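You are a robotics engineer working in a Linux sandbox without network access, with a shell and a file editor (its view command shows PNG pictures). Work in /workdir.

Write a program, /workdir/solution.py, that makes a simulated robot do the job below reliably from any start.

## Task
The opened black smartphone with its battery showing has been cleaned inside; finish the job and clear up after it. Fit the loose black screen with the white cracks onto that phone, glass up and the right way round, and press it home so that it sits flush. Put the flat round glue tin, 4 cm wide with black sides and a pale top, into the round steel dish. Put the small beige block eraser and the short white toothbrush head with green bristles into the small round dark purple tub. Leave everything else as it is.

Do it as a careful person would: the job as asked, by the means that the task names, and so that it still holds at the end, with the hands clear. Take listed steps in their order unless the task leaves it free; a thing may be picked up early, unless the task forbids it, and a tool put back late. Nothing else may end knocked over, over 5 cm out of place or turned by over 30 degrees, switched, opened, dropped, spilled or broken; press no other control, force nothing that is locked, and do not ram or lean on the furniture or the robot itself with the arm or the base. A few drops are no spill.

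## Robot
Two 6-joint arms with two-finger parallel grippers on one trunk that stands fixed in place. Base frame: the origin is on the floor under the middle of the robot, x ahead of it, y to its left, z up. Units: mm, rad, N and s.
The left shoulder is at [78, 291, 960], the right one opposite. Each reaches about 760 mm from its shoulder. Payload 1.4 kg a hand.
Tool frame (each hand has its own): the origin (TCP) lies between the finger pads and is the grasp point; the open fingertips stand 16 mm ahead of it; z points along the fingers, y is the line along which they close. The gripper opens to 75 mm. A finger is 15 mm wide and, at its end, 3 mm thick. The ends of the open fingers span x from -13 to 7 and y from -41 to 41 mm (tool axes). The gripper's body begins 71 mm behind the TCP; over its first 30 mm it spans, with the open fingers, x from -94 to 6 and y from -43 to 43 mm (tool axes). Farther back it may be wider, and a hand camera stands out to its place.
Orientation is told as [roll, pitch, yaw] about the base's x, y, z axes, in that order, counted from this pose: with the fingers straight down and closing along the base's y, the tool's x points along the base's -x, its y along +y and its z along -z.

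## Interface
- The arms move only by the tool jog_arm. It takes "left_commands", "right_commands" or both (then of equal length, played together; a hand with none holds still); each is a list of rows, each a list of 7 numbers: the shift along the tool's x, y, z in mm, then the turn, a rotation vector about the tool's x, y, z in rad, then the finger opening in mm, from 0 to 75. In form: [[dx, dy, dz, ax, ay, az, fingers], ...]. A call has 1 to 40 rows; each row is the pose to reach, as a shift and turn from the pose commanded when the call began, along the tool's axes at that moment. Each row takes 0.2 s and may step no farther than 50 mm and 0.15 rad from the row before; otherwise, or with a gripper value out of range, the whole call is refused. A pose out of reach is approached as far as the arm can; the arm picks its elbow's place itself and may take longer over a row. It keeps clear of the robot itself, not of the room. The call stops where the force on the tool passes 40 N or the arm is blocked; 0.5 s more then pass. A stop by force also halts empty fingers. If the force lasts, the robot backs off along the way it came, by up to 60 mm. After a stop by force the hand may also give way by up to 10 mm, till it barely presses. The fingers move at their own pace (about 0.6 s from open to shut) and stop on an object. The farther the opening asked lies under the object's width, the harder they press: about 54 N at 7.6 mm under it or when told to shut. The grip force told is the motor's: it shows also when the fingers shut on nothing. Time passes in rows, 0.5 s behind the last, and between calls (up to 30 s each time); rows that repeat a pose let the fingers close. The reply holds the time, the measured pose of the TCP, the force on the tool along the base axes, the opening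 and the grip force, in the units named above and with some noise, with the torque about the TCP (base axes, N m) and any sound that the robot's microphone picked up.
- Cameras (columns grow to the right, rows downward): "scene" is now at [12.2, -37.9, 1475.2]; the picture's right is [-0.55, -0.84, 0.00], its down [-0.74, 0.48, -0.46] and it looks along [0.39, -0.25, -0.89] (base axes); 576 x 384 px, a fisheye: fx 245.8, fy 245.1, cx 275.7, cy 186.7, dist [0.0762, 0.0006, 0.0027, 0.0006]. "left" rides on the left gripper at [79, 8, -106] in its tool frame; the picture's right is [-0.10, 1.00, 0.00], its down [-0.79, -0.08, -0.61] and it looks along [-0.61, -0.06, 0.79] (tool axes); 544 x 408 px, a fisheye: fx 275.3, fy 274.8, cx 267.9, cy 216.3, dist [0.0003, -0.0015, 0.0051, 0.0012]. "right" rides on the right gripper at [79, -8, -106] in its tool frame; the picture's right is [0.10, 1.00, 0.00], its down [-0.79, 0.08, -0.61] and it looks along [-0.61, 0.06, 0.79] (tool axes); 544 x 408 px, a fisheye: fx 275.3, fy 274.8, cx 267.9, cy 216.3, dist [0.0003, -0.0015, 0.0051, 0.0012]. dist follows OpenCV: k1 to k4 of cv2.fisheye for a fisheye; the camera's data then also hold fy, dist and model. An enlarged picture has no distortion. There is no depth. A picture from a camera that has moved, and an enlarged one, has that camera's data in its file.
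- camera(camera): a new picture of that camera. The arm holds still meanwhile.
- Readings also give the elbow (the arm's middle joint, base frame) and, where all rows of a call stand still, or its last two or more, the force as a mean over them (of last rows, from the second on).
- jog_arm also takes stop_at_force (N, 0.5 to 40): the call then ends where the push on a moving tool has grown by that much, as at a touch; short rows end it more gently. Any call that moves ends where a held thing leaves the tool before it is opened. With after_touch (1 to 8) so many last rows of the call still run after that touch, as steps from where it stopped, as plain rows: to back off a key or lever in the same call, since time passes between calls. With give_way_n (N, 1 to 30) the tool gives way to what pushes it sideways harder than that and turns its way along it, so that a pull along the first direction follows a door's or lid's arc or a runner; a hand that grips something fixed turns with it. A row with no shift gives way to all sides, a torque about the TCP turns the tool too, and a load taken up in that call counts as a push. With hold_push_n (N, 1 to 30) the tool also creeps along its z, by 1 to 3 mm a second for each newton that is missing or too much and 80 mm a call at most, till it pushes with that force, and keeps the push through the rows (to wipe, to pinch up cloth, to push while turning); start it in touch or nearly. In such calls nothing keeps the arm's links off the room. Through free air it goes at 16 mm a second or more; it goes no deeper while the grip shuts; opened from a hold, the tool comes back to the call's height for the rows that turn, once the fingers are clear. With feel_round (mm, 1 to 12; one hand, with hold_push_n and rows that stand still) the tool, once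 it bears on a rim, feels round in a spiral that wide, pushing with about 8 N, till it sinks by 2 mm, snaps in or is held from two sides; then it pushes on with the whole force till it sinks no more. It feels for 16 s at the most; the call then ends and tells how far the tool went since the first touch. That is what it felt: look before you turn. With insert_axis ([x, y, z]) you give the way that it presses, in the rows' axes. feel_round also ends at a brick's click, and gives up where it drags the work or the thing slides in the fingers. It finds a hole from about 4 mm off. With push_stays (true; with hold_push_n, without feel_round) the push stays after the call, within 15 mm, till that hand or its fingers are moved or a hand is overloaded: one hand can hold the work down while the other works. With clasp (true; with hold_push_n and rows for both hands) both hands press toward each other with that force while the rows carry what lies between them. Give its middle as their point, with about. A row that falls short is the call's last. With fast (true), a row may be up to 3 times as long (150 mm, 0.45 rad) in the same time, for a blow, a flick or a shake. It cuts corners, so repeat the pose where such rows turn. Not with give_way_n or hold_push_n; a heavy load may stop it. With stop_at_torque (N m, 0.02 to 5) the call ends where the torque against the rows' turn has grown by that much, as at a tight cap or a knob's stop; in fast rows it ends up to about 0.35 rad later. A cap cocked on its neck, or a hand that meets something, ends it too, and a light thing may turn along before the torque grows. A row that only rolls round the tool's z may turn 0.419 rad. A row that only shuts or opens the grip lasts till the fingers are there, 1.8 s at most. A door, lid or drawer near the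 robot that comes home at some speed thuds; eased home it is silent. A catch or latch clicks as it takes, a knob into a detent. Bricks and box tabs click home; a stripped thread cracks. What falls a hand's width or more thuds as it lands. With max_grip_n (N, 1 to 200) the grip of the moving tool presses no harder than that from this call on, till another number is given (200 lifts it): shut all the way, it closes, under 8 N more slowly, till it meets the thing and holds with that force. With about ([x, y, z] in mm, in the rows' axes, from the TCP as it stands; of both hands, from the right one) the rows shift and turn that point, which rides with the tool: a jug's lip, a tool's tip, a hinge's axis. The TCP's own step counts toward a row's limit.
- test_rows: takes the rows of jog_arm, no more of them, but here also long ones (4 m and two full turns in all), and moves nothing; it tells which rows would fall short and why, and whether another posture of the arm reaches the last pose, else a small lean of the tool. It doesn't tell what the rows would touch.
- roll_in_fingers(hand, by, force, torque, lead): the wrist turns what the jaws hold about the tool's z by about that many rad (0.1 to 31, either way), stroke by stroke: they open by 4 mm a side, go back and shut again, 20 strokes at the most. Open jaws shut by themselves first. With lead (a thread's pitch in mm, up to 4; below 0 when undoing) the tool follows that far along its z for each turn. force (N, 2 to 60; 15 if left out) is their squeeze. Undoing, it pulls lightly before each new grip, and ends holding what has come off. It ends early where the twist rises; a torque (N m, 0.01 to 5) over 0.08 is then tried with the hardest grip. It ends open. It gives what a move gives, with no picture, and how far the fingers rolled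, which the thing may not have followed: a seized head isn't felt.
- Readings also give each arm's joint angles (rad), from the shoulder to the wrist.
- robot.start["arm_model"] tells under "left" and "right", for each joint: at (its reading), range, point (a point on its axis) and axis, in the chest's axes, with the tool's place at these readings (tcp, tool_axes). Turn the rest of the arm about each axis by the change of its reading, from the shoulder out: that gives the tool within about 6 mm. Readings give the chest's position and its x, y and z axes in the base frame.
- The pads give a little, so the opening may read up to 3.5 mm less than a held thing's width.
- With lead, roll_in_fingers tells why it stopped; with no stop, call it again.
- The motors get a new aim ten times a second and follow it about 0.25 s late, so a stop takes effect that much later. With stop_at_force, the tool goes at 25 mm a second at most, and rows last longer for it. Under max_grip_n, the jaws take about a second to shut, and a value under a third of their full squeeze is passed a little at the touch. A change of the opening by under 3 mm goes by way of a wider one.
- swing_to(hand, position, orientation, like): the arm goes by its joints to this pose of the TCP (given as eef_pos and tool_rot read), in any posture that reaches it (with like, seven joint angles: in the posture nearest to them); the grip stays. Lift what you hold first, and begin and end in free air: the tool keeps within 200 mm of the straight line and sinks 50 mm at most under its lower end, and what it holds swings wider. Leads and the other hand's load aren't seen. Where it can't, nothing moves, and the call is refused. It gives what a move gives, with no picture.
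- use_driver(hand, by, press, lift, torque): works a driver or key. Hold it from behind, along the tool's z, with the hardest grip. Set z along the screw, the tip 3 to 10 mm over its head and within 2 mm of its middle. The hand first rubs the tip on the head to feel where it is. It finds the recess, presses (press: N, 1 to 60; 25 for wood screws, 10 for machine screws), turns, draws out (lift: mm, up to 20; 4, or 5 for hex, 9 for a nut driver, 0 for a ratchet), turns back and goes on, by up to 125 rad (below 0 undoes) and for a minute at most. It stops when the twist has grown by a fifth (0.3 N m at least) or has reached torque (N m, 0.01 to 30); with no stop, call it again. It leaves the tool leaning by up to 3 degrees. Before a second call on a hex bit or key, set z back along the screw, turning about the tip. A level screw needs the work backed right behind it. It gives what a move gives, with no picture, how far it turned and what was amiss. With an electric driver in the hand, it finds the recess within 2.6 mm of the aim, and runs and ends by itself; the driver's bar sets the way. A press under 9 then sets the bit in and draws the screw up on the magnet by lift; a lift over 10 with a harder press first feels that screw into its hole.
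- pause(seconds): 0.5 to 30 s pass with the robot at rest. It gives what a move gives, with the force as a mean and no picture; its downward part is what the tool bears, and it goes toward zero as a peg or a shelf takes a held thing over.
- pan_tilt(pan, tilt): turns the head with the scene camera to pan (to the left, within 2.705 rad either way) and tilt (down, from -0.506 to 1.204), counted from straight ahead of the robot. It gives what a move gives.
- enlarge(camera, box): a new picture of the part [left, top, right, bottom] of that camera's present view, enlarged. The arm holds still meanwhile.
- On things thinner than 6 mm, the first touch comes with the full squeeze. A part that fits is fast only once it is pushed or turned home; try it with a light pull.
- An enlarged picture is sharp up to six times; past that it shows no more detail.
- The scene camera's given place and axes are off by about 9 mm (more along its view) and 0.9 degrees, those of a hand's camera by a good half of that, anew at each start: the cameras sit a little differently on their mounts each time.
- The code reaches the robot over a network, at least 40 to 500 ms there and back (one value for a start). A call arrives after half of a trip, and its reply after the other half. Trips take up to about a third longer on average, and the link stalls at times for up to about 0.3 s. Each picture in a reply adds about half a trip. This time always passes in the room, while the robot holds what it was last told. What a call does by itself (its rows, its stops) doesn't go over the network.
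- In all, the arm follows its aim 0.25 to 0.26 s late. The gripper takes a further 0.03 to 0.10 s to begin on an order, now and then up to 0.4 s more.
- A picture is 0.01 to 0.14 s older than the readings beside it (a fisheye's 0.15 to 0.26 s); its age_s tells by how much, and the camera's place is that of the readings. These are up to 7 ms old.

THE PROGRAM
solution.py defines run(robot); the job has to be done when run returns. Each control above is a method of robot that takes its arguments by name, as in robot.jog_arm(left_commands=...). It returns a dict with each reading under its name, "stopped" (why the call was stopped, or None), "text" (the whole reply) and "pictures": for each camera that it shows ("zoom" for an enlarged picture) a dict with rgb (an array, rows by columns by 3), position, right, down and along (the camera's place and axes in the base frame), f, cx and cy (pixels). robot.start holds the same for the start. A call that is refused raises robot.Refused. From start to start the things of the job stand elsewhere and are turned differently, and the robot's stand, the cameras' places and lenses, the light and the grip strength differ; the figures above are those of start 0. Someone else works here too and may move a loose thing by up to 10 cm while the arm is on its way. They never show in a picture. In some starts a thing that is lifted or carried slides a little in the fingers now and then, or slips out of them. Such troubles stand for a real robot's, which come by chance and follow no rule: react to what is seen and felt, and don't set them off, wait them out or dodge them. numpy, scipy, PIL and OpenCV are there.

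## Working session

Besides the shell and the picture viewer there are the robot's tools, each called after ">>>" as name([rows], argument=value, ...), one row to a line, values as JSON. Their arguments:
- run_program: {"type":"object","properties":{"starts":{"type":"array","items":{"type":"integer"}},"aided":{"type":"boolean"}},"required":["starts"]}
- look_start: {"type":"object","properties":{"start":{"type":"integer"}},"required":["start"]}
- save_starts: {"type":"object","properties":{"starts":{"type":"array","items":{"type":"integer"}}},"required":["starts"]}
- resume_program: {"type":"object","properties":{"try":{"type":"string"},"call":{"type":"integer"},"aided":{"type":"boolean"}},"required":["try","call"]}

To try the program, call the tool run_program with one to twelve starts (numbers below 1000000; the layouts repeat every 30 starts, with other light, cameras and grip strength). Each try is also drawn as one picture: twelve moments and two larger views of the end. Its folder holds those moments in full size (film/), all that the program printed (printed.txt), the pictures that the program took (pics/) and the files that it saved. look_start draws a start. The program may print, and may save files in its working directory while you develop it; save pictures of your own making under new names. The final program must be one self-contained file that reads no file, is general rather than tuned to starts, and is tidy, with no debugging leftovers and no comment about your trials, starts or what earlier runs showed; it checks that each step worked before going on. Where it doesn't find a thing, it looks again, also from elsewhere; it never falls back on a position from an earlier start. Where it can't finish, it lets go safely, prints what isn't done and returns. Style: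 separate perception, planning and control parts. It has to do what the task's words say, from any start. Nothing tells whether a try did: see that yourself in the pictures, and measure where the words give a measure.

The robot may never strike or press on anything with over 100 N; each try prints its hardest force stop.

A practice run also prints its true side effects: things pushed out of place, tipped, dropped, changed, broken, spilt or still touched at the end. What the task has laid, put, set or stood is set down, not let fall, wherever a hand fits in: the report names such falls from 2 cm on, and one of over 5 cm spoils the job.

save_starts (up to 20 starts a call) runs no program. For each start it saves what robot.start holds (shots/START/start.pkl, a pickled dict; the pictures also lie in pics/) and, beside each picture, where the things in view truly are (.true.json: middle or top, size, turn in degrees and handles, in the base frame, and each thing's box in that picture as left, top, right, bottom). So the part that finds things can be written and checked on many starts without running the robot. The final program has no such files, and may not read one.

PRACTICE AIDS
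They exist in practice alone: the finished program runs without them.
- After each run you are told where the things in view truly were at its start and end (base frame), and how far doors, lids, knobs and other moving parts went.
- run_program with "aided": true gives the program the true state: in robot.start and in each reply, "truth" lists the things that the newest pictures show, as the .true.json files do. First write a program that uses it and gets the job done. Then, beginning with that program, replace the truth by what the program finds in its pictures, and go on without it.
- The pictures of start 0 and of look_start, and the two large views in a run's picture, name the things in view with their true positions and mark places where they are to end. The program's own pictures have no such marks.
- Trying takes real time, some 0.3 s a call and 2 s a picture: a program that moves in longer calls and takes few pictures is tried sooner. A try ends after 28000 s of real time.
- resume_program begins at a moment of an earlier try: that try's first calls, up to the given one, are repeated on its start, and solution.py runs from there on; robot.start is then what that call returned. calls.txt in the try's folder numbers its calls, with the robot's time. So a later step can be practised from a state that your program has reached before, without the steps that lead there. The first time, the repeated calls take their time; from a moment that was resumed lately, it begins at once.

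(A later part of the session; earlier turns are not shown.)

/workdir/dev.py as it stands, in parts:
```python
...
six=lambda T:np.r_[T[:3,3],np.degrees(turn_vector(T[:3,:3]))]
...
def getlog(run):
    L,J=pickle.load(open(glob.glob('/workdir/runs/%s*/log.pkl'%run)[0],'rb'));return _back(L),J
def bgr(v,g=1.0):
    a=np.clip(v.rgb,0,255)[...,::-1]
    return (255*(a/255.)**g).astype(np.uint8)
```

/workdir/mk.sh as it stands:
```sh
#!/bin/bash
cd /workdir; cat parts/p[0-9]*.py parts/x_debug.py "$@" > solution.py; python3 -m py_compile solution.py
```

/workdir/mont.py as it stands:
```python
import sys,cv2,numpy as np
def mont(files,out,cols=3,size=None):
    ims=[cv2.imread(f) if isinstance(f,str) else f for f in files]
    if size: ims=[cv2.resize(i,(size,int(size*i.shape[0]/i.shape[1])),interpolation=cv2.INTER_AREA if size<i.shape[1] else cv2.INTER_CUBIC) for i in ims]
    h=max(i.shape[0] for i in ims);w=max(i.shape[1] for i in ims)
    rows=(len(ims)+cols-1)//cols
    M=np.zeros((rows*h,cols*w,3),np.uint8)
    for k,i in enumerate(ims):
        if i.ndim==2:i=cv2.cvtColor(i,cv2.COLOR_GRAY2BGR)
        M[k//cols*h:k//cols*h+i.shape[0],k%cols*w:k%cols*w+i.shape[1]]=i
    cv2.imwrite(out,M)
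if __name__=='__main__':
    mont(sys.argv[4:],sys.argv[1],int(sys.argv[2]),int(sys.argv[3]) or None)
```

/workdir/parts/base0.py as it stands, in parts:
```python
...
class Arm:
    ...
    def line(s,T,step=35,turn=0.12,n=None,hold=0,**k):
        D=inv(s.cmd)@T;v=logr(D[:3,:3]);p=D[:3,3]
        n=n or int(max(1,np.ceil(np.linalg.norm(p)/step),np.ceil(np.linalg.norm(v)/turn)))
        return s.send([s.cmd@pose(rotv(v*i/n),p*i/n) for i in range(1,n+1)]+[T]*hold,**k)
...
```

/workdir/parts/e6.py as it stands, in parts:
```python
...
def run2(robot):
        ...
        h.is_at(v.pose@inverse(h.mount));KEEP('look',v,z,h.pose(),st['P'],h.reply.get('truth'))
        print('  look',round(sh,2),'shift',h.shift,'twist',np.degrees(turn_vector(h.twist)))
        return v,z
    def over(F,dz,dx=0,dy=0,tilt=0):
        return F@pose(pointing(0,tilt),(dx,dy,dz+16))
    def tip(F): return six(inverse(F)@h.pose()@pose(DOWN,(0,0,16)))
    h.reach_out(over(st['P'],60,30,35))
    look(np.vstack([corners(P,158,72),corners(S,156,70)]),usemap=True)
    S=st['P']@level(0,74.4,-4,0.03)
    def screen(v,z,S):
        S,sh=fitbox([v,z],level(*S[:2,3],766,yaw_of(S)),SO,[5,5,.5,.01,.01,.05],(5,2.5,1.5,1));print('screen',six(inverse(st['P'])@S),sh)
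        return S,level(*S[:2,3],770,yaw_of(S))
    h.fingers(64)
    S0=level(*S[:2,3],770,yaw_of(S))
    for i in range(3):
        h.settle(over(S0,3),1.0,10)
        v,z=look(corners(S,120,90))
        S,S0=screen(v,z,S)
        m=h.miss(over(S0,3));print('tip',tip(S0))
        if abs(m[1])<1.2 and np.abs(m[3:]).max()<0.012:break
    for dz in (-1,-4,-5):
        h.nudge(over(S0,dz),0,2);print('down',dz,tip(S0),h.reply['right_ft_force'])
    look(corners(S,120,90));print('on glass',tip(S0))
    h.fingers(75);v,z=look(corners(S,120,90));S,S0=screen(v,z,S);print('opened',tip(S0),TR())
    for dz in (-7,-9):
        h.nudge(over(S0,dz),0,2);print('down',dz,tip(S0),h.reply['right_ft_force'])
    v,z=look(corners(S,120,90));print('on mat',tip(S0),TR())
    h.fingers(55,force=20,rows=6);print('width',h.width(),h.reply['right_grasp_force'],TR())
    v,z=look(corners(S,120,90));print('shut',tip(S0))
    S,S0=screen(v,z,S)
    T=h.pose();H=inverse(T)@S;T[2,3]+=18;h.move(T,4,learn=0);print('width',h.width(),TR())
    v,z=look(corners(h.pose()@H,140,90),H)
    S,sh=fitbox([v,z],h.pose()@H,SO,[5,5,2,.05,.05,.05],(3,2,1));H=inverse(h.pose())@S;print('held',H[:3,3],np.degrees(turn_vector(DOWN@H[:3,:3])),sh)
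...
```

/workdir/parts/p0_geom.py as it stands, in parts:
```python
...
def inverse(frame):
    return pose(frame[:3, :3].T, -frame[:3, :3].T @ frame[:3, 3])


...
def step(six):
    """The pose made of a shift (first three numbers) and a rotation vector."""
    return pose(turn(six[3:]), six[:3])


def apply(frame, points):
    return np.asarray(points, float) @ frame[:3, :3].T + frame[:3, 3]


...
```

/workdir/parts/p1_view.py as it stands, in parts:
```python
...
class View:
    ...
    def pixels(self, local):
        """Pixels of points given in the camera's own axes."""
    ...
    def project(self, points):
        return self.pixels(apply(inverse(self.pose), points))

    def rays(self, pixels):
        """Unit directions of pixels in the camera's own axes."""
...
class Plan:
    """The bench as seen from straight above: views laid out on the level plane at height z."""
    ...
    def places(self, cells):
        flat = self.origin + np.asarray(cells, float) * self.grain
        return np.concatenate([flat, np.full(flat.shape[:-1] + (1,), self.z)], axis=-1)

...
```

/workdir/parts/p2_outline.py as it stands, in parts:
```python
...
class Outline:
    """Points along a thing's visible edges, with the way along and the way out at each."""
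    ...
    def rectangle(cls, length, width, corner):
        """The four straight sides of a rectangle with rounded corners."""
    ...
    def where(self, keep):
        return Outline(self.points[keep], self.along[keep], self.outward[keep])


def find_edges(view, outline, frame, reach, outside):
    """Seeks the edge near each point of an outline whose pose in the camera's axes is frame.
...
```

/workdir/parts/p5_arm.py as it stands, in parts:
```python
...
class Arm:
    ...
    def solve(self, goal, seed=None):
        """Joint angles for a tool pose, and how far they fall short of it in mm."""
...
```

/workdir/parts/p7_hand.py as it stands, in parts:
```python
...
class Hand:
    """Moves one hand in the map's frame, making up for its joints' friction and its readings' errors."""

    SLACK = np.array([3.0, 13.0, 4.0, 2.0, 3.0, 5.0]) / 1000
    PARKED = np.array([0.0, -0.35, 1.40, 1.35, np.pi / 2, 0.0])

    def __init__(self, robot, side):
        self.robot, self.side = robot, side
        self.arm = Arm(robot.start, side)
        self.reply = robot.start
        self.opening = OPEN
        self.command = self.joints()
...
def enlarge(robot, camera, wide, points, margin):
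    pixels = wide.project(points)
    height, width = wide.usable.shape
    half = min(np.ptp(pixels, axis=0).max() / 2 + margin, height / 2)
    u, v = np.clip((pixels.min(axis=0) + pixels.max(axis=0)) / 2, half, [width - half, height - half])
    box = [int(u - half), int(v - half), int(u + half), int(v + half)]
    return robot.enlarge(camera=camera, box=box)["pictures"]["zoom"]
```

```bash
cd /workdir; python3 - <<E
from dev import *
L,J=getlog('016')
lk=[l for l in L if l[0]=='look']
print(len(lk))
mont([bgr(l[2],.55)[230:470] for l in lk[3:7]],'v/a.png',2,900)
np.set_printoptions(precision=1)
for j in J[-40:]: print((j[1]-j[2])*1000,j[6][:3,3],j[4],j[8])
E
```

```text
8
[-10.2  -7.2   3.3  11.9  -5.3 -16.2] [ 202.2 -445.8  985.8] [3.2, -1.4, 1.3] [-0.03, -0.02, -0.03]
[ 1.6 -3.1 -1.  -0.9  1.   0.4] [ 299.2 -299.4 1177. ] [-1.1, -0.6, -3.2] [-0.01, -0.03, 0.1]
[-0.  -2.4 -1.5 -0.1 -1.4  0. ] [ 299.2 -299.4 1177.1] [0.4, -1.3, 1.2] [0.03, 0.03, 0.06]
[ 1.3 -2.8 -0.6 -1.6 -0.5  0.9] [ 299.  -299.6 1177.1] [-0.8, -0.5, -2.8] [0.02, -0.02, -0.01]
[-3.8  9.   3.7 -3.1 -3.1 -8.3] [424.7  -2.8 844.1] [-5.0, -4.2, 0.4] [-0.01, 0.04, -0.02]
[-3.2 -0.3 12.6 -7.7 -2.3 -7.8] [424.8  -2.9 842. ] [-5.0, -3.3, 0.0] [0.02, 0.0, -0.03]
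[ -2.5 -16.7   8.   -6.4  -6.5   1.9] [383.7 -53.4 792.1] [6.2, 5.2, -1.1] [-0.07, 0.02, 0.05]
[ 3.9 -1.5 -8.2  2.4 -3.1 -1.7] [382.7 -53.3 791.6] [-6.1, -4.6, 0.8] [-0.03, -0.06, -0.04]
[ 0.5 -0.1  1.1 -0.5 -0.1 -3.4] [384.  -49.8 794.4] [-0.8, -0.7, 0.5] [0.01, 0.07, 0.02]
[ 0.7  1.9 -5.9  8.6 -0.1 -3.7] [383.8 -52.6 791.7] [4.1, 3.6, -0.6] [-0.04, 0.01, -0.03]
[ 1.5 -2.2 -2.3 -2.1 -1.4 -1.8] [382.9 -51.4 793.2] [-2.2, -3.4, -0.3] [0.02, -0.03, 0.01]
[ 3.5  1.5  0.2 -1.2 -2.   2.7] [381.1 -47.9 793.5] [2.6, 1.0, 0.0] [-0.04, 0.03, 0.09]
[ 2.9 13.   0.1  5.3 -1.7  5.2] [381.  -46.7 788.1] [0.1, -0.3, 1.4] [-0.03, -0.01, 0.05]
[ 0.1 -1.   9.2 -3.3 -0.4  3.2] [381.3 -45.8 786.8] [1.8, 1.4, 1.0] [-0.03, 0.1, -0.01]
[ 0.8  0.3 10.5 -6.5  0.8  3.6] [381.6 -46.3 786.7] [0.9, 0.5, 1.7] [-0.01, 0.03, -0.01]
[ 1.3  1.8  8.1 -5.5  3.7  2.1] [381.1 -46.3 786.7] [2.2, 2.3, 1.4] [0.04, -0.02, 0.01]
[-2.3 21.9 -2.8 -5.3  1.9 -0.5] [381.4 -46.9 786.6] [-3.0, -2.5, 2.6] [0.04, -0.05, -0.06]
[ -2.4  21.9  12.9 -19.1   0.1  -1.8] [381.1 -46.6 786.6] [-0.8, -0.8, 3.3] [0.06, -0.07, 0.03]
[ -0.9  15.4  11.5 -13.3   2.2   0.8] [381.2 -47.  783.5] [-2.6, -1.3, 3.4] [0.03, 0.1, 0.0]
[  0.3 -12.1   2.3   3.4   0.1  -1.6] [383.1 -45.6 802.8] [6.7, 5.4, -1.3] [-0.04, 0.04, -0.02]
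[ 1.9  2.3  7.8 -5.1 -7.5 -5. ] [260.6 155.5 897.3] [-0.4, -0.2, 2.1] [0.05, -0.01, 0.06]
[ -1.3  11.9   4.8 -16.7  -0.2   1.2] [277.5  96.  756.8] [1.9, 1.5, 5.0] [0.06, 0.08, -0.07]
[  9.2   9.7 -12.3   6.3  10.1   2.3] [260.4 156.  896.7] [-2.5, 2.1, -1.9] [-0.04, -0.03, 0.04]
[-6.7 -2.3 -2.8  1.7 -1.6  1.1] [ 299.9  299.4 1178.3] [0.5, -1.8, -1.1] [0.01, -0.03, -0.05]
[ -3.2  14.  -10.    6.3   5.3  -2. ] [448.9 -49.7 799.9] [-4.9, -2.9, 2.1] [0.03, 0.03, -0.11]
[-0.1 -5.6 11.3 -2.3  6.9  4. ] [450.9 -47.5 802.1] [4.6, 3.4, 0.3] [0.02, 0.03, 0.06]
[-2.3 -1.5  6.4  0.1  4.5  1.1] [448.9 -48.8 801.3] [-4.2, -3.2, 0.2] [0.03, 0.0, 0.01]
[ -1.6  -2.2  24.  -15.1   3.8   0.2] [451.1 -48.4 799.1] [2.8, 3.0, 1.1] [-0.04, 0.02, 0.02]
[-0.1  3.9 -6.1  6.5  1.1 -0.3] [449.3 -49.9 794.4] [3.2, 1.4, -0.7] [-0.02, 0.03, 0.01]
[-0.7 -3.  -1.1 -2.1 -2.1 -1.1] [448.9 -50.3 794.5] [-3.8, -2.9, 0.1] [0.0, 0.0, 0.02]
[-0.8 -1.9  7.7 -4.4 -2.1 -0.3] [451.  -48.5 797. ] [5.3, 4.4, 0.9] [-0.01, 0.02, 0.04]
[-1.1  1.8 -7.8  5.7 -1.2  0.3] [448.  -50.6 792.9] [3.6, 2.8, -1.7] [-0.01, 0.02, 0.02]
[ 0.3 -1.6  7.5 -1.   0.3  2.3] [451.3 -48.8 796.9] [6.0, 4.7, -0.6] [-0.05, 0.05, 0.0]
[ 2.4 -3.1  6.6 -3.   0.1  3.6] [449.2 -50.9 794. ] [-6.5, -4.9, 0.7] [0.01, -0.01, -0.03]
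[ 1.  -2.1  7.6 -0.4  1.8  0.4] [450.6 -47.8 796.5] [8.0, 5.0, 0.1] [-0.08, 0.0, 0.05]
[ -0.7  -2.3  20.3 -11.1   0.7  -2.8] [450.7 -49.2 794.5] [2.2, 0.8, 1.6] [-0.01, 0.01, -0.02]
[-2.3 -3.3 -2.8 -2.  -0.1  0.8] [445.8 -50.6 786.9] [-8.4, -6.4, 1.3] [0.05, -0.03, 0.03]
[-1.7 -1.4 -3.7 -2.2  1.  -6.9] [448.7 -50.7 787.2] [-4.2, -1.7, 0.1] [0.0, -0.03, -0.05]
[-0.7  0.8 -4.8 -1.1  0.3 -5.9] [449.3 -51.  787.9] [-4.9, -2.0, 0.0] [-0.01, 0.02, -0.03]
[ -1.1 -19.7  -8.3   2.8  -0.1   0.3] [446.8 -52.6 798.6] [0.1, 0.3, -2.4] [0.0, -0.03, 0.0]
```

View /workdir/v/a.png

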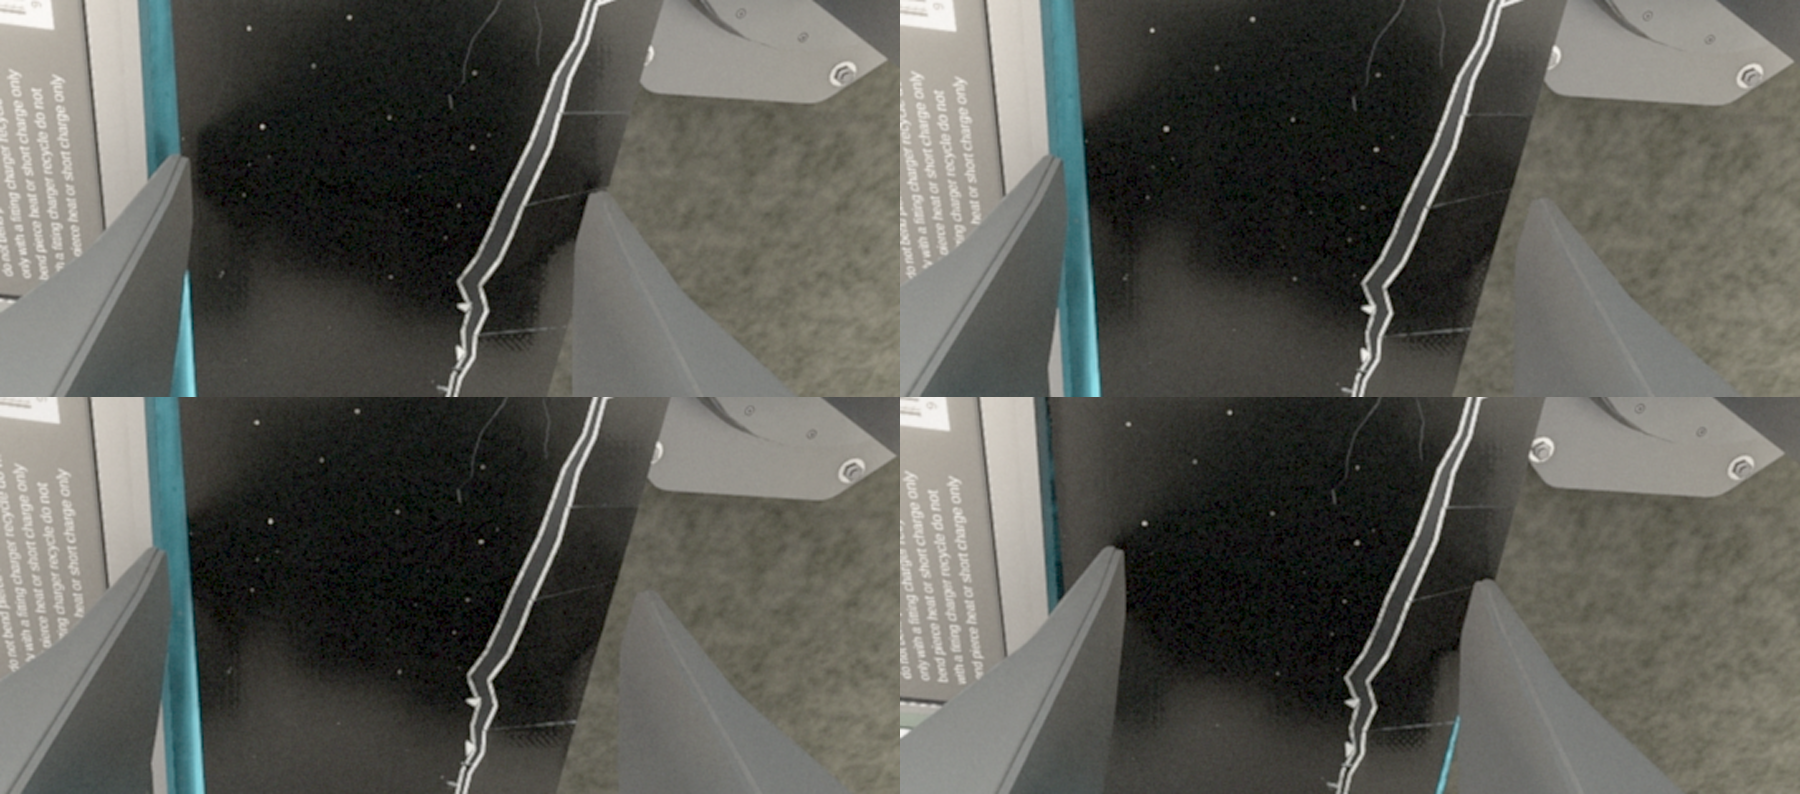

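```bash
cd /workdir; cat > t10.py <<'E'
from dev import *
from scipy.sparse import lil_matrix
L,J=getlog('012');lk=[l for l in L if l[0]=='look'][:8]
P=lk[-1][4]
cams=[];views=[]
for i,l in enumerate(lk):
    T=inverse(l[4])@l[1].pose;cams.append(T)
    for v in l[1:3]: v.pose=T.copy();views.append((i,v))
    print(six(T)[:3])
# ortho patch matching, reference = look 4 zoom ; heights free
ref=views[9][1];refi=4
Z=-4
pr=Plan([views[8][1]],(0,20),(150,130),Z,0.35);pr2=Plan([ref],(0,20),(150,130),Z,0.35)
pr.rgb[pr2.seen]=pr2.rgb[pr2.seen]
g=lambda p:cv2.GaussianBlur(np.sqrt(p.rgb.mean(2)+4),(0,0),1.0).astype(np.float32)
G=g(pr);mask=cv2.erode(pr.seen.astype(np.uint8),np.ones((31,31),np.uint8))
X=pr.places(np.stack(np.meshgrid(np.arange(G.shape[1]),np.arange(G.shape[0])),-1));mask[X[...,1]>108]=0
C=cv2.goodFeaturesToTrack(G,500,0.003,10,mask=mask,blockSize=7).reshape(-1,2).astype(int)
obs=[]
for k,(u,w) in enumerate(C): obs.append((k,refi,views[8][1].rays(views[8][1].project(pr.places((u,w))))))
for i in range(len(lk)):
    if i==refi: continue
    a=Plan([views[2*i][1]],(0,20),(150,130),Z,0.35);b=Plan([views[2*i+1][1]],(0,20),(150,130),Z,0.35);a.rgb[b.seen]=b.rgb[b.seen]
    A=g(a);ok=cv2.erode(a.seen.astype(np.uint8),np.ones((41,41),np.uint8),borderValue=0)
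    for k,(u,w) in enumerate(C):
        if not ok[w,u] or min(u,w)<22: continue
        s=cv2.matchTemplate(A[w-20:w+21,u-20:u+21],G[w-8:w+9,u-8:u+9],cv2.TM_CCOEFF_NORMED);j,m=np.unravel_index(s.argmax(),s.shape)
        if s.max()<0.85 or not(0<j<24 and 0<m<24):continue
        dx=0.5*(s[j,m-1]-s[j,m+1])/(s[j,m-1]-2*s[j,m]+s[j,m+1]);dy=0.5*(s[j-1,m]-s[j+1,m])/(s[j-1,m]-2*s[j,m]+s[j+1,m])
        if max(s[j,m-1]+s[j,m+1],s[j-1,m]+s[j+1,m])-2*s[j,m]>-0.02: continue
        v=views[2*i][1];obs.append((k,i,v.rays(v.project(a.places((u+m-12+dx,w+j-12+dy))))))
cnt=np.bincount([o[0] for o in obs]);keep=np.where(cnt>=5)[0];idx={k:n for n,k in enumerate(keep)}
obs=[(idx[k],i,r) for k,i,r in obs if k in idx];print(len(keep),len(obs))
K=np.array([o[0] for o in obs]);I=np.array([o[1] for o in obs]);R=np.array([o[2] for o in obs])
pts0=pr.places(C[keep]);n=len(lk)
def tri(cs,w=None):
    O=np.array([c[:3,3] for c in cs])[I];D=np.einsum('nij,nj->ni',np.array([c[:3,:3] for c in cs])[I],R)
    M=np.eye(3)-D[:,:,None]*D[:,None];M=M*W[:,None,None]
    A=np.zeros((len(keep),3,3));b=np.zeros((len(keep),3));np.add.at(A,K,M);np.add.at(b,K,np.einsum('nij,nj->ni',M,O))
    X=np.linalg.solve(A+1e-9*np.eye(3),b[...,None])[...,0];d=X[K]-O;d/=np.linalg.norm(d,axis=1,keepdims=True)
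    return X,(d-D)*400
W=np.ones(len(K))
x=np.r_[np.zeros(6*n),71.2,156,70,-.7,74.8,-4,.02,0,.03]
def unpack(x):
    return [c@step(x[6*i:6*i+6]) for i,c in enumerate(cams)],x[6*n],x[6*n+1],x[6*n+2],step(x[6*n+3:])
uP=Outline.rectangle(158,71.2,11);uS=Outline.rectangle(156,70,11)
for it in range(4):
    cs,Wp,Ls,Ws,S=unpack(x);E=[]
    for i,v in views:
        for kind,o,F,sc in ((0,uP,np.eye(4),[1,Wp/71.2,1]),(1,uS,S,[Ls/156,Ws/70,1])):
            oo=Outline(o.points*sc,o.along,o.outward)
            e,nm,st,seen=find_edges(v,oo,inverse(cs[i])@F,3,cyanness);good=seen&(st>1.5)
            if kind==1:
                e2,_,st2,seen2=find_edges(v,oo,inverse(cs[i])@F,3,brightness);near=o.outward[:,1]>0.5
                e[near]=e2[near];good[near]=(seen2&(st2>1)&(st2<8))[near]
            E.append((i,v,kind,o.points[good],e[good],nm[good]))
    def res(x):
        cs,Wp,Ls,Ws,S=unpack(x);out=[(tri(cs)[1]*W[:,None]).ravel()]
        for i,v,kind,p,e,nm in E:
            q=p*[1,Wp/71.2,1] if kind==0 else apply(S,p*[Ls/156,Ws/70,1])
            out.append(0.6*np.sum((v.pixels(apply(inverse(cs[i]),q))-e)*nm,1))
        return np.concatenate(out)
    f=least_squares(res,x,loss='cauchy',f_scale=0.3,x_scale=np.r_[np.tile([1,1,1,.01,.01,.01],n),1,1,1,1,1,1,.01,.01,.01],max_nfev=8);x=f.x
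    X,r=tri(unpack(x)[0]);W=1/np.sqrt(1+(np.linalg.norm(r,axis=1)/.6)**2)
    print(x[6*n:6*n+6],np.degrees(x[-3:]),np.median(np.linalg.norm(r,axis=1)),np.median(np.abs(f.fun)))
for i,c in enumerate(unpack(x)[0]): print(six(c)[:3]-six(cams[i])[:3])
im=np.clip(pr.rgb,0,255).astype(np.uint8)[...,::-1].copy()
err=np.bincount(K,np.linalg.norm(r,axis=1))/np.bincount(K)
for (u,w),p,e in zip(C[keep],X,err):
    if e<.45: cv2.putText(im,'%.1f'%p[2],(int(u),int(w)),0,.38,(0,0,255),1)
cv2.imwrite('v/a.png',im)
E
python3 t10.py
```

```text
[-19.757  27.506 172.116]
[-88.158 -16.277 158.121]
[-18.763  80.734 167.171]
[-122.367   29.417  149.317]
[-44.976  26.18  141.141]
[-71.474  65.004 125.31 ]
[-69.391  65.231 123.593]
[-68.478  63.259 125.699]
128 825
[ 72.247 155.754  70.413  -0.723  75.676  -4.102] [ 1.012 -0.06   1.887] 0.4792814650529638 0.16409090752259603
[ 72.422 155.907  70.172  -0.809  75.658  -3.694] [1.294 0.218 1.866] 0.17271679419575772 0.08132012479753037
[ 72.5   156.066  70.279  -0.715  75.749  -3.675] [1.346 0.309 1.836] 0.1293153278892743 0.07988501242820886
[ 72.503 156.064  70.282  -0.717  75.751  -3.685] [1.337 0.306 1.837] 0.12628150273842254 0.0803013916341606
[-2.731  0.295  3.112]
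[ 5.177 -1.723  5.649]
[-3.707  1.28   3.518]
[1.625 0.874 4.115]
[-2.416  0.423  2.577]
[0.269 1.14  2.373]
[0.197 0.903 2.588]
[0.33  0.687 2.911]
```

View /workdir/v/a.png

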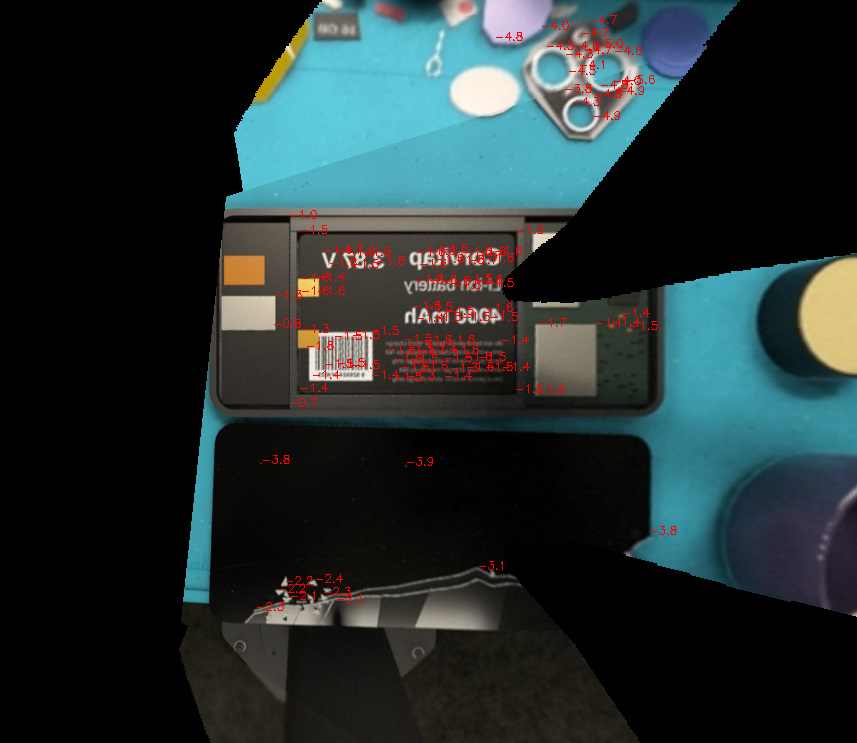

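```bash
cd /workdir
cat > t11.py <<'E'
from dev import *
L,J=getlog('015');J=[j for j in J if j[0]=='right'][4:]
C=np.array([j[1] for j in J])*1000;Q=np.array([j[2] for j in J])*1000
dC=np.diff(C,axis=0);dQ=np.diff(Q,axis=0);lead=C[1:]-Q[:-1];ok=(np.arange(len(dC))%9!=8)&(np.abs(dC).max(1)<40)
ims=[]
for j in range(6):
    im=np.full((400,400,3),255,np.uint8)
    for g in range(-30,31,10):
        cv2.line(im,(200+g*6,0),(200+g*6,400),(220,)*3);cv2.line(im,(0,200-g*6),(400,200-g*6),(220,)*3)
    for l,q,c in zip(lead[ok,j],dQ[ok,j],dC[ok,j]):
        col=(0,0,255) if c>1 else (255,0,0) if c<-1 else (0,160,0)
        cv2.circle(im,(int(200+6*l),int(200-6*q)),2,col,-1)
    ims.append(im)
    A=np.c_[np.ones(len(dC)),lead[:,j],dC[:,j],np.tanh(dC[:,j]/1.5)][ok];w=np.linalg.lstsq(A,dQ[ok,j],rcond=None)[0]
    print(j,w,np.std(A@w-dQ[ok,j]),np.std(dQ[ok,j]))
mont(ims,'v/a.png',3)
E
python3 t11.py
```

```text
0 [ 0.132  0.133  0.558 -0.199] 0.9660643118119976 2.222230008708643
1 [ 0.705  0.266  0.226 -1.575] 2.2959061999026478 4.006859995369682
2 [ 1.555  0.386  0.27  -0.446] 4.774308454662258 6.8921355314366695
3 [-0.986  0.461  0.517 -1.415] 4.521087051284037 6.791018274454736
4 [0.244 0.192 0.255 0.264] 1.2209533737093567 1.6012355221345762
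5 [-0.091  0.262  0.418 -1.131] 1.6141620046579703 2.994399096713084
```

View /workdir/v/a.png

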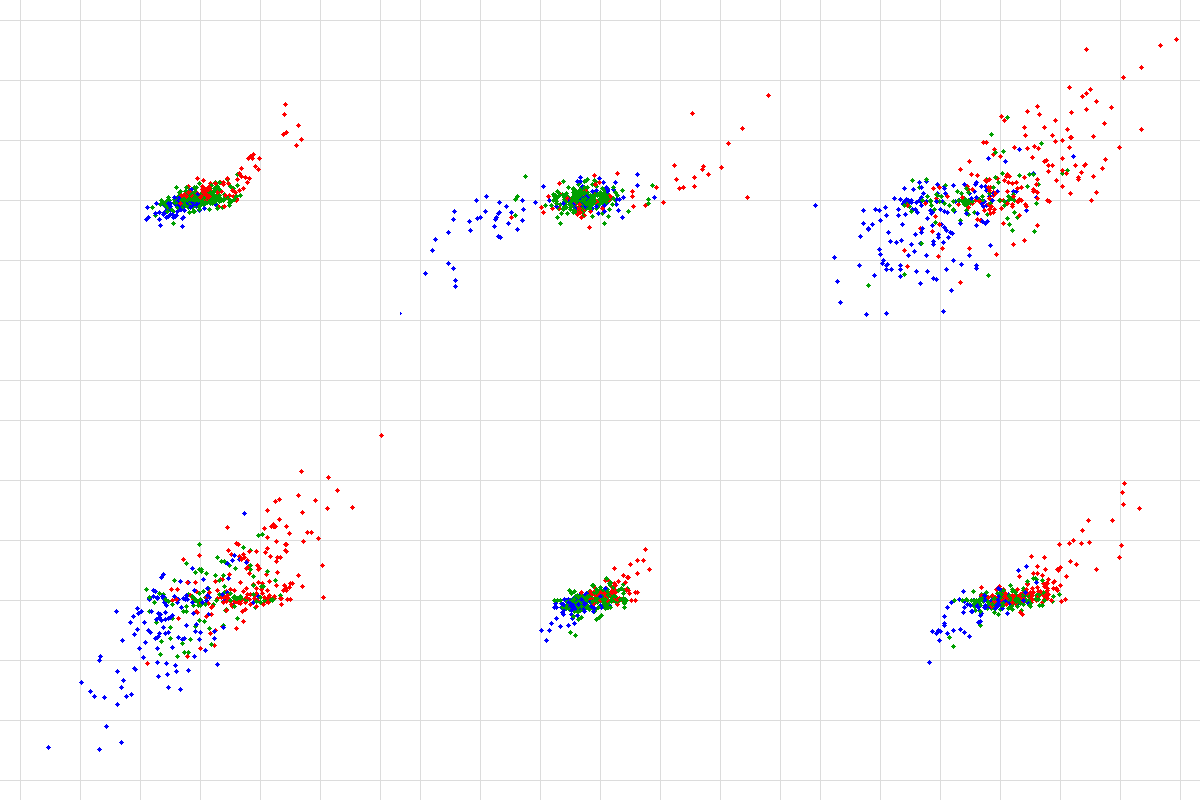

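```bash
cd /workdir; sed -i 's/SLACK = np.array(\[3.0, 13.0, 4.0, 2.0, 3.0, 5.0\])/SLACK = np.array([3.0, 12.0, 2.0, 1.0, 3.0, 5.0])/' parts/p7_hand.py
sed -i 's/rectangle(158,71.2,11)/rectangle(157.8,72.35,11)/; s/rectangle(156,70,11)/rectangle(155.8,70.2,11)/; s/level(0,74.4,-4,0.03)/level(0,75.7,-4,0.03)/; s/for dz in (-1,-4,-5)/for dz in (-1,-3,-4)/; s/for dz in (-7,-9)/for dz in (-7,-9,-10)/' parts/e6.py; ./mk.sh parts/e6.py
```

```text
(no output)
```

>>> run_program(starts=[0], aided=true)

```text
start 0: the program ran to its end; ended at 126 s after 95 calls; force stops 0; side effects: none; picture: runs/017_start0/film.png
truly, at the start (base frame, mm): cracked phone middle [459.0, -44.0, 766.0], turned -93.0 degrees; UV glue tin middle [465.0, 95.0, 768.0], turned -90.0 degrees; screw dish top [658.0, 35.0, 784.0], turned -90.0 degrees; rubber eraser middle [581.0, -55.0, 773.0], turned -90.0 degrees; screw tub middle [386.0, 94.0, 781.0], turned 5.0 degrees; toothbrush head middle [523.0, 94.0, 769.0], turned -43.0 degrees; tape wad middle [391.0, 292.0, 761.0], turned -90.0 degrees; abrasive pad middle [408.0, -363.0, 767.0], turned -91.0 degrees; data plug middle [391.0, -330.0, 768.0], turned 165.0 degrees; backlight panel middle [476.0, 225.0, 761.0], turned -177.0 degrees; glue crumb middle [397.0, -269.0, 764.0], turned -90.0 degrees; laminator power switch middle [347.0, 425.0, 809.0], turned to -12.0 degrees (shut -12.0, open 12.0); back film middle [469.0, -346.0, 766.0], turned -90.0 degrees; cracked screen middle [383.0, -40.0, 765.0], turned -92.0 degrees; flux syringe plunger middle [437.0, -290.0, 766.0], slid to 0.0 (shut 0.0, open 19.0); steel tweezers arm middle [463.0, -308.0, 767.0], turned to 3.0 degrees (shut 3.0, open 0.0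)
truly, at the end (base frame, mm): cracked phone middle [461.0, -44.0, 766.0], turned -94.0 degrees; UV glue tin middle [465.0, 95.0, 768.0], turned -90.0 degrees; screw dish top [658.0, 35.0, 784.0], turned -90.0 degrees; rubber eraser middle [581.0, -55.0, 773.0], turned -90.0 degrees; screw tub middle [386.0, 94.0, 781.0], turned 5.0 degrees; toothbrush head middle [523.0, 94.0, 769.0], turned -43.0 degrees; cracked screen middle [461.0, -45.0, 771.0], turned -94.0 degrees; plastic disc middle [541.0, -30.0, 763.0], turned -90.0 degrees; eject pin middle [554.0, -47.0, 763.0], turned 100.0 degrees; camera bezel middle [547.0, 4.0, 764.0], turned -90.0 degrees; memory card middle [561.0, -84.0, 763.0], turned -90.0 degrees; liner strip middle [568.0, -65.0, 763.0], turned -90.0 degrees; moisture tab middle [571.0, -41.0, 763.0], turned -102.0 degrees; plastic pry disc middle [570.0, -21.0, 766.0], turned -90.0 degrees; glue tab middle [571.0, -88.0, 763.0], turned -90.0 degrees; pull tab middle [571.0, -2.0, 763.0], turned -90.0 degrees
truly, parts that move: laminator power switch turns from -12 (shut) to 12 (open) degrees: -12 at the start, -12 to -12 on the way, -12 at the end; flux syringe plunger slides from 0 (shut) to 19 (open) mm: 0 at the start, 0 to 0 on the way, 0 at the end; steel tweezers arm turns from 3 (shut) to 0 (open) degrees: 3 at the start, 3 to 3 on the way, 3 at the end; laminator lid turns from 0 (shut) to 100 (open) degrees: -0 at the start, -0 to -0 on the way, -0 at the end; laminator start button slides from 0 (shut) to 2 (open) mm: -0 at the start, -0 to -0 on the way, -0 at the end; black tweezers arm turns from 3 (shut) to 0 (open) degrees: 3 at the start, 3 to 3 on the way, 3 at the end; glue syringe plunger slides from 0 (shut) to 19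 (open) mm: 0 at the start, 0 to 0 on the way, 0 at the end
.55] twist [ 1.28 -2.47  3.2 ]
on glass [ 0.06 -0.76 -3.15 -0.11 -0.04 -0.04]
  look 0.84 shift [ 1.38 12.41 -3.62] twist [ 1.34 -2.28  3.35]
screen [-0.57 77.43 -4.56  1.04  0.92  2.28] 0.6836461126005362
opened [-0.25 -2.54 -5.12  0.09 -0.14 -0.32] [(' phone', [461.0, -44.0, 766.0], -94.0, 0, [763.0, 770.0]), ('screen', [381.0, -40.0, 765.0], -91.0, 1, [763.0, 767.0])]
down -7 [-0.77 -0.25 -6.72  0.08  0.15 -0.04] [0.5, 0.3, 0.8]
down -9 [-0.85  0.15 -8.42  0.08  0.04 -0.04] [0.7, -0.7, 1.6]
down -10 [-0.52 -0.38 -8.72 -0.03 -0.02 -0.04] [0.5, 0.2, 1.2]
  look 0.89 shift [ 1.87 12.52 -3.32] twist [ 1.26 -2.07  3.19]
on mat [-0.43 -0.81 -8.42  0.17  0.07 -0.2 ] [(' phone', [461.0, -44.0, 766.0], -94.0, 0, [763.0, 770.0]), ('screen', [381.0, -40.0, 765.0], -91.0, 1, [763.0, 767.0])]
width 69.4 16.2 [(' phone', [461.0, -44.0, 766.0], -94.0, 0, [763.0, 770.0]), ('screen', [382.0, -39.0, 765.0], -91.0, 1, [764.0, 767.0])]
  look 0.91 shift [ 1.74 12.93 -2.71] twist [ 1.27 -2.04  3.32]
shut [-0.17 -1.22 -8.91  0.03 -0.05 -0.18]
screen [-0.35 76.16 -4.26  0.99  0.51  2.28] 0.6646525679758308
width 69.4 [(' phone', [461.0, -44.0, 766.0], -94.0, 0, [763.0, 770.0]), ('screen', [380.0, -41.0, 777.0], -91.0, 1, [774.0, 779.0])]
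  look 1.0 shift [-0.93 13.63 -2.53] twist [ 1.32 -2.54  3.5 ]
held [-0.24 -0.1  11.11] [1.73 0.62 0.19] 0.6816976127320955
rel [ 0.01  0.38 11.67  0.29 -0.01  0.08] [(' phone', [461.0, -44.0, 766.0], -94.0, 0, [763.0, 770.0]), ('screen', [460.0, -44.0, 781.0], -93.0, 0, [779.0, 783.0])]
rel [-0.02 -0.64  6.28 -0.27 -0.13 -0.09] [(' phone', [461.0, -44.0, 766.0], -94.0, 0, [763.0, 770.0]), ('screen', [461.0, -44.0, 776.0], -94.0, 1, [774.0, 778.0])]
down 3 [ 0.32  0.21  3.88 -0.16 -0.01  0.02] [-5.9, -4.2, 1.2] [(' phone', [461.0, -44.0, 766.0], -94.0, 0, [763.0, 770.0]), ('screen', [461.0, -45.0, 773.0], -94.0, 1, [772.0, 775.0])]
down 1 [-0.36 -0.23  3.78 -0.16 -0.01 -0.09] [1.0, 0.3, 1.4] [(' phone', [461.0, -44.0, 766.0], -94.0, 0, [763.0, 770.0]), ('screen', [461.0, -45.0, 773.0], -94.0, 1, [772.0, 775.0])]
down -1 [-0.19 -0.01  3.57 -0.1   0.1  -0.1 ] [-2.6, -3.2, 2.6] [(' phone', [461.0, -44.0, 766.0], -94.0, 0, [763.0, 770.0]), ('screen', [461.0, -45.0, 773.0], -94.0, 1, [772.0, 775.0])]
open [(' phone', [461.0, -44.0, 766.0], -94.0, 0, [763.0, 770.0]), ('screen', [461.0, -45.0, 771.0], -94.0, 0, [770.0, 772.0])]
[(' phone', [461.0, -44.0, 766.0], -94.0, 0, [763.0, 770.0]), ('screen', [461.0, -45.0, 771.0], -94.0, 0, [770.0, 772.0])]
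```

```bash
cd /workdir; cat runs/017_start0/printed.txt | head -22
```

```text
calib 0.9150141643059491 [  80.37    4.39 -105.72]
calib 0.9072463768115943 [  68.69   -6.75 -103.44]
phone [453.25 -35.67 770.    -0.     0.    86.84] 0.5573333333333333
  look 1.0 shift [-0.48 15.97 -2.63] twist [ 0.99 -2.47  3.41]
  look 0.99 shift [ 1.53 13.43 -1.77] twist [ 1.39 -2.52  3.33]
screen [-0.59 75.62 -3.86  1.01 -0.04  1.86] 0.6838905775075987
tip [-2.33 -1.69  4.13  0.26 -0.05 -0.33]
  look 1.0 shift [ 1.6  12.89 -1.87] twist [ 1.38 -2.46  3.22]
screen [-0.6  75.63 -3.89  0.72 -0.01  1.84] 0.6533742331288344
tip [-0.07 -1.03  2.93 -0.15 -0.08 -0.02]
down -1 [ 1.06 -2.    1.13 -0.49 -0.48 -0.  ] [1.2, 0.7, 0.7]
down -3 [-1.33 -0.38 -3.87  0.14  0.09 -0.14] [-4.4, -4.3, 3.5]
down -4 [ 0.23 -0.6  -3.47 -0.09 -0.13 -0.02] [-2.6, -1.2, 0.8]
  look 0.99 shift [ 1.75 12.74 -1.55] twist [ 1.28 -2.47  3.2 ]
on glass [ 0.06 -0.76 -3.15 -0.11 -0.04 -0.04]
  look 0.84 shift [ 1.38 12.41 -3.62] twist [ 1.34 -2.28  3.35]
screen [-0.57 77.43 -4.56  1.04  0.92  2.28] 0.6836461126005362
opened [-0.25 -2.54 -5.12  0.09 -0.14 -0.32] [(' phone', [461.0, -44.0, 766.0], -94.0, 0, [763.0, 770.0]), ('screen', [381.0, -40.0, 765.0], -91.0, 1, [763.0, 767.0])]
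down -7 [-0.77 -0.25 -6.72  0.08  0.15 -0.04] [0.5, 0.3, 0.8]
down -9 [-0.85  0.15 -8.42  0.08  0.04 -0.04] [0.7, -0.7, 1.6]
down -10 [-0.52 -0.38 -8.72 -0.03 -0.02 -0.04] [0.5, 0.2, 1.2]
  look 0.89 shift [ 1.87 12.52 -3.32] twist [ 1.26 -2.07  3.19]
```

```bash
cd /workdir; grep -n '!!' runs/017_start0/printed.txt; python3 - <<E
from dev import *
L,J=getlog('017')
g=lambda n:[l for l in L if l[0]==n]
s=g('side')[0];a=g('after')[0];d=g('down')[0]
mont([bgr(v,.7) for v in [s[2],s[3],d[2],d[3][0],a[2]]+a[3]],'v/a.png',3,544)
E
tail -22 runs/017_start0/calls.txt | tr '\n' ';'
```

```text
74 108.3 s jog_arm;75 109.4 s jog_arm;76 110.4 s jog_arm;77 110.8 s camera;78 111.3 s enlarge;79 111.8 s enlarge;80 112.3 s enlarge;81 114.3 s jog_arm;82 115.6 s jog_arm;83 116.8 s jog_arm;84 117.1 s camera;85 117.6 s enlarge;86 118.1 s enlarge;87 118.6 s enlarge;88 120.4 s jog_arm;89 122.3 s jog_arm;90 122.7 s camera;91 123.2 s enlarge;92 123.7 s enlarge;93 124.2 s enlarge;94 124.7 s enlarge;95 125.2 s enlarge;
```

View /workdir/v/a.png

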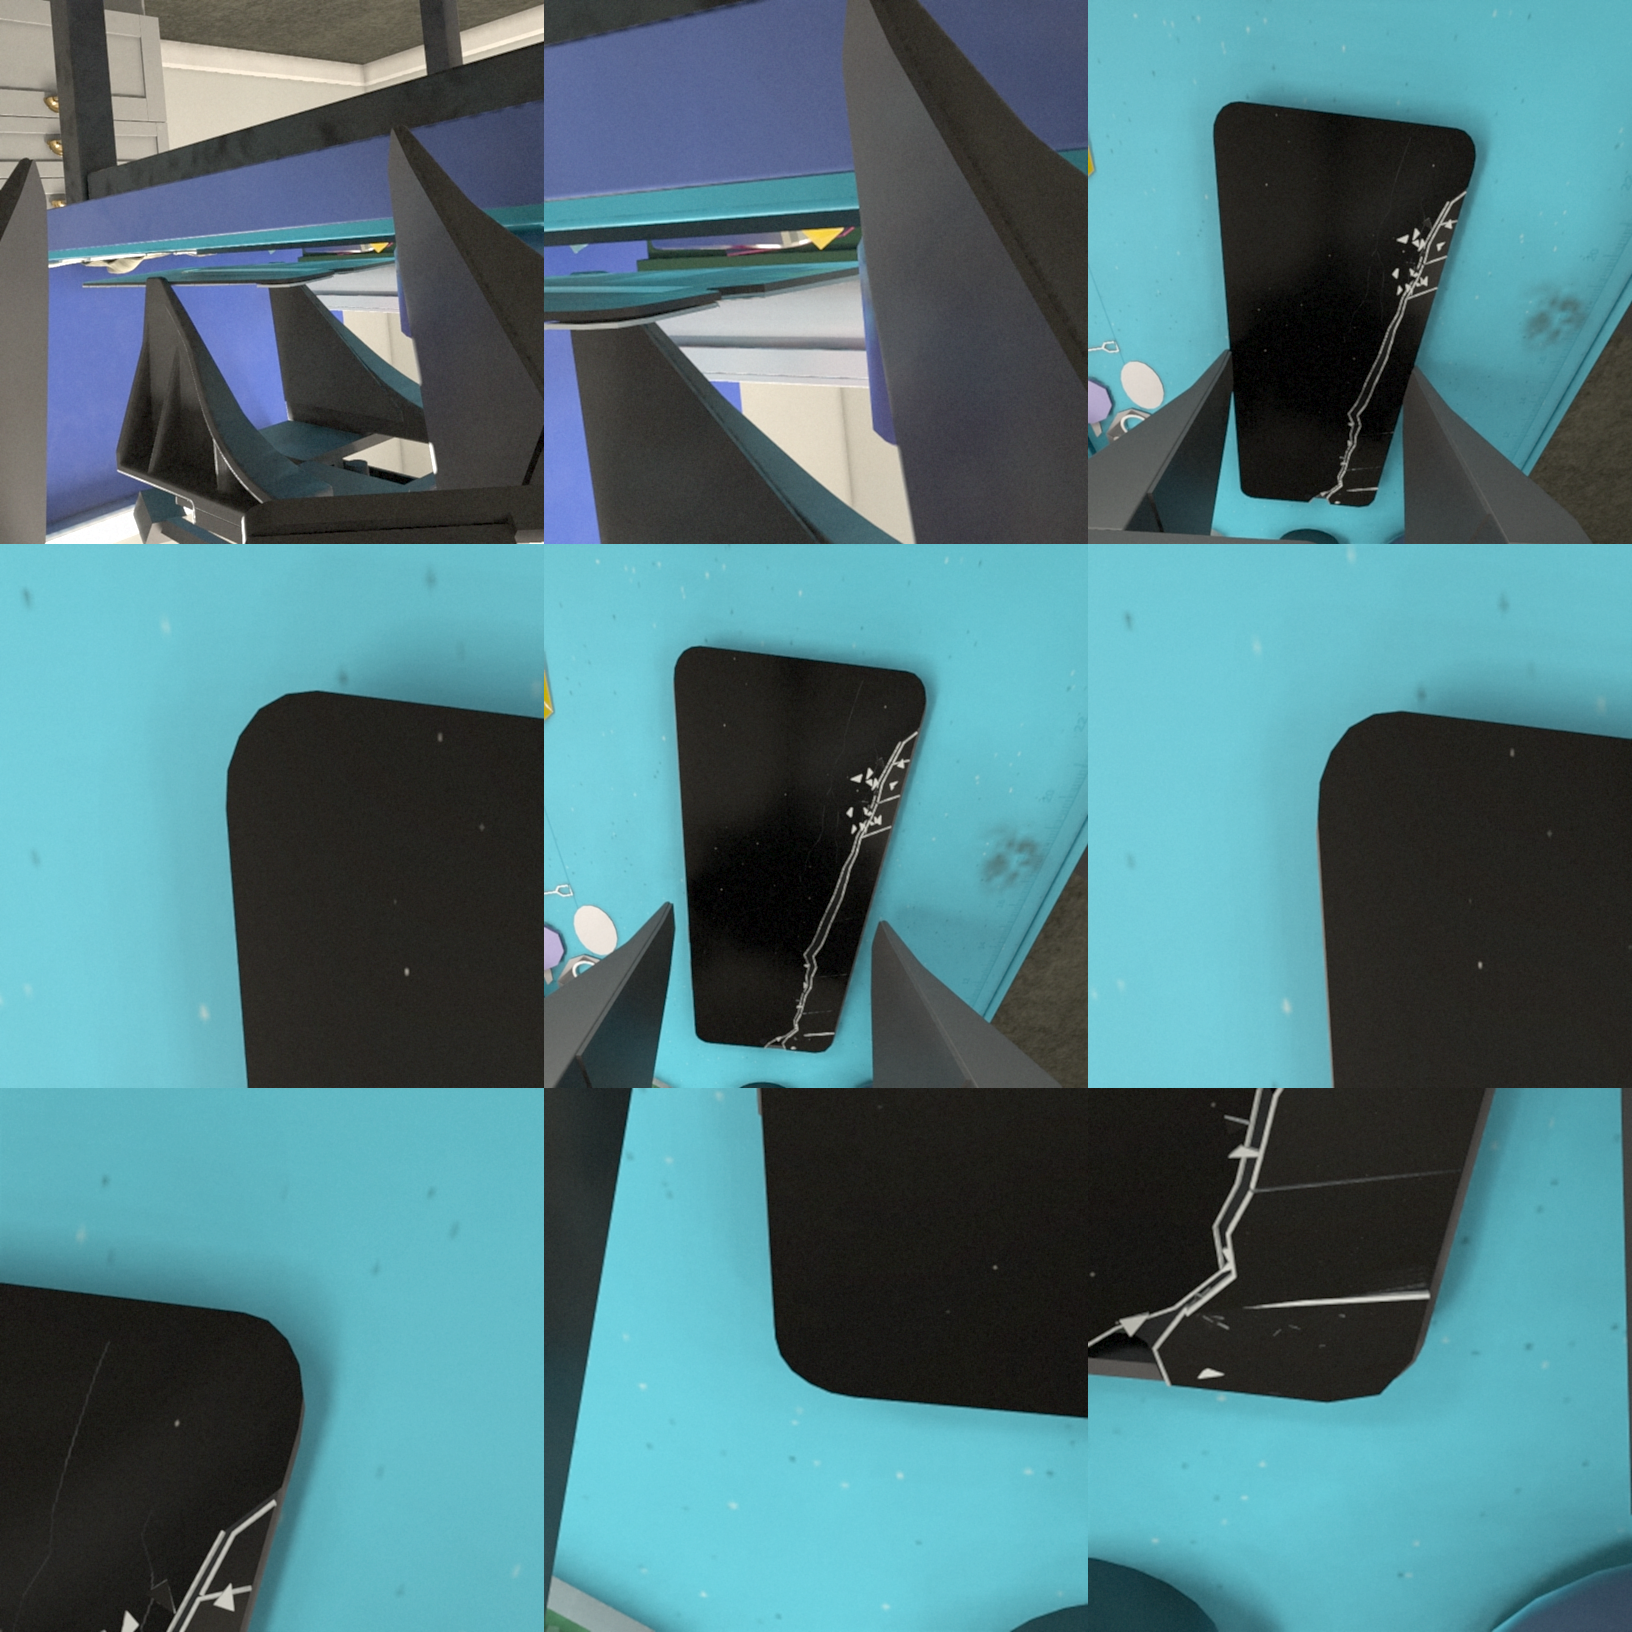

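```bash
cd /workdir
cat > solution.py <<'E'
def run(robot):
    def show(t,r):
        extra=[l for l in r['text'].split('\n') if not l.startswith(('clock','left_','right_','chest','head pan'))]
        print(t,r['right_eef_pos'],r['right_tool_rot'],r['right_ft_force'],extra,[(t['name'][-6:],t.get('centre'),t.get('yaw'),t.get('tilt'),t.get('foot_top_z')) for t in r.get('truth',[]) if t['name'] in('cracked phone','cracked screen')])
    print(robot.start.keys())
    show('shut',robot.jog_arm(right_commands=[[0,0,0,0,0,0,30]]*3))
    show('touch',robot.jog_arm(right_commands=[[0,0,z,0,0,0,30] for z in (4,8,10,12,14,16)]))
    for f in (4,8,12,18,24,30):
        show(f,robot.jog_arm(right_commands=[[0,0,0,0,0,0,30]]*10,hold_push_n=f))
    show('still',robot.jog_arm(right_commands=[[0,0,0,0,0,0,30]]*2))
    show('up',robot.jog_arm(right_commands=[[0,0,-z,0,0,0,30] for z in (5,10,15,20,30,40)]))
    show('pic',robot.camera(camera='right'))
    robot.enlarge(camera='right',box=[130,0,410,280])
E
```

```text
(no output)
```

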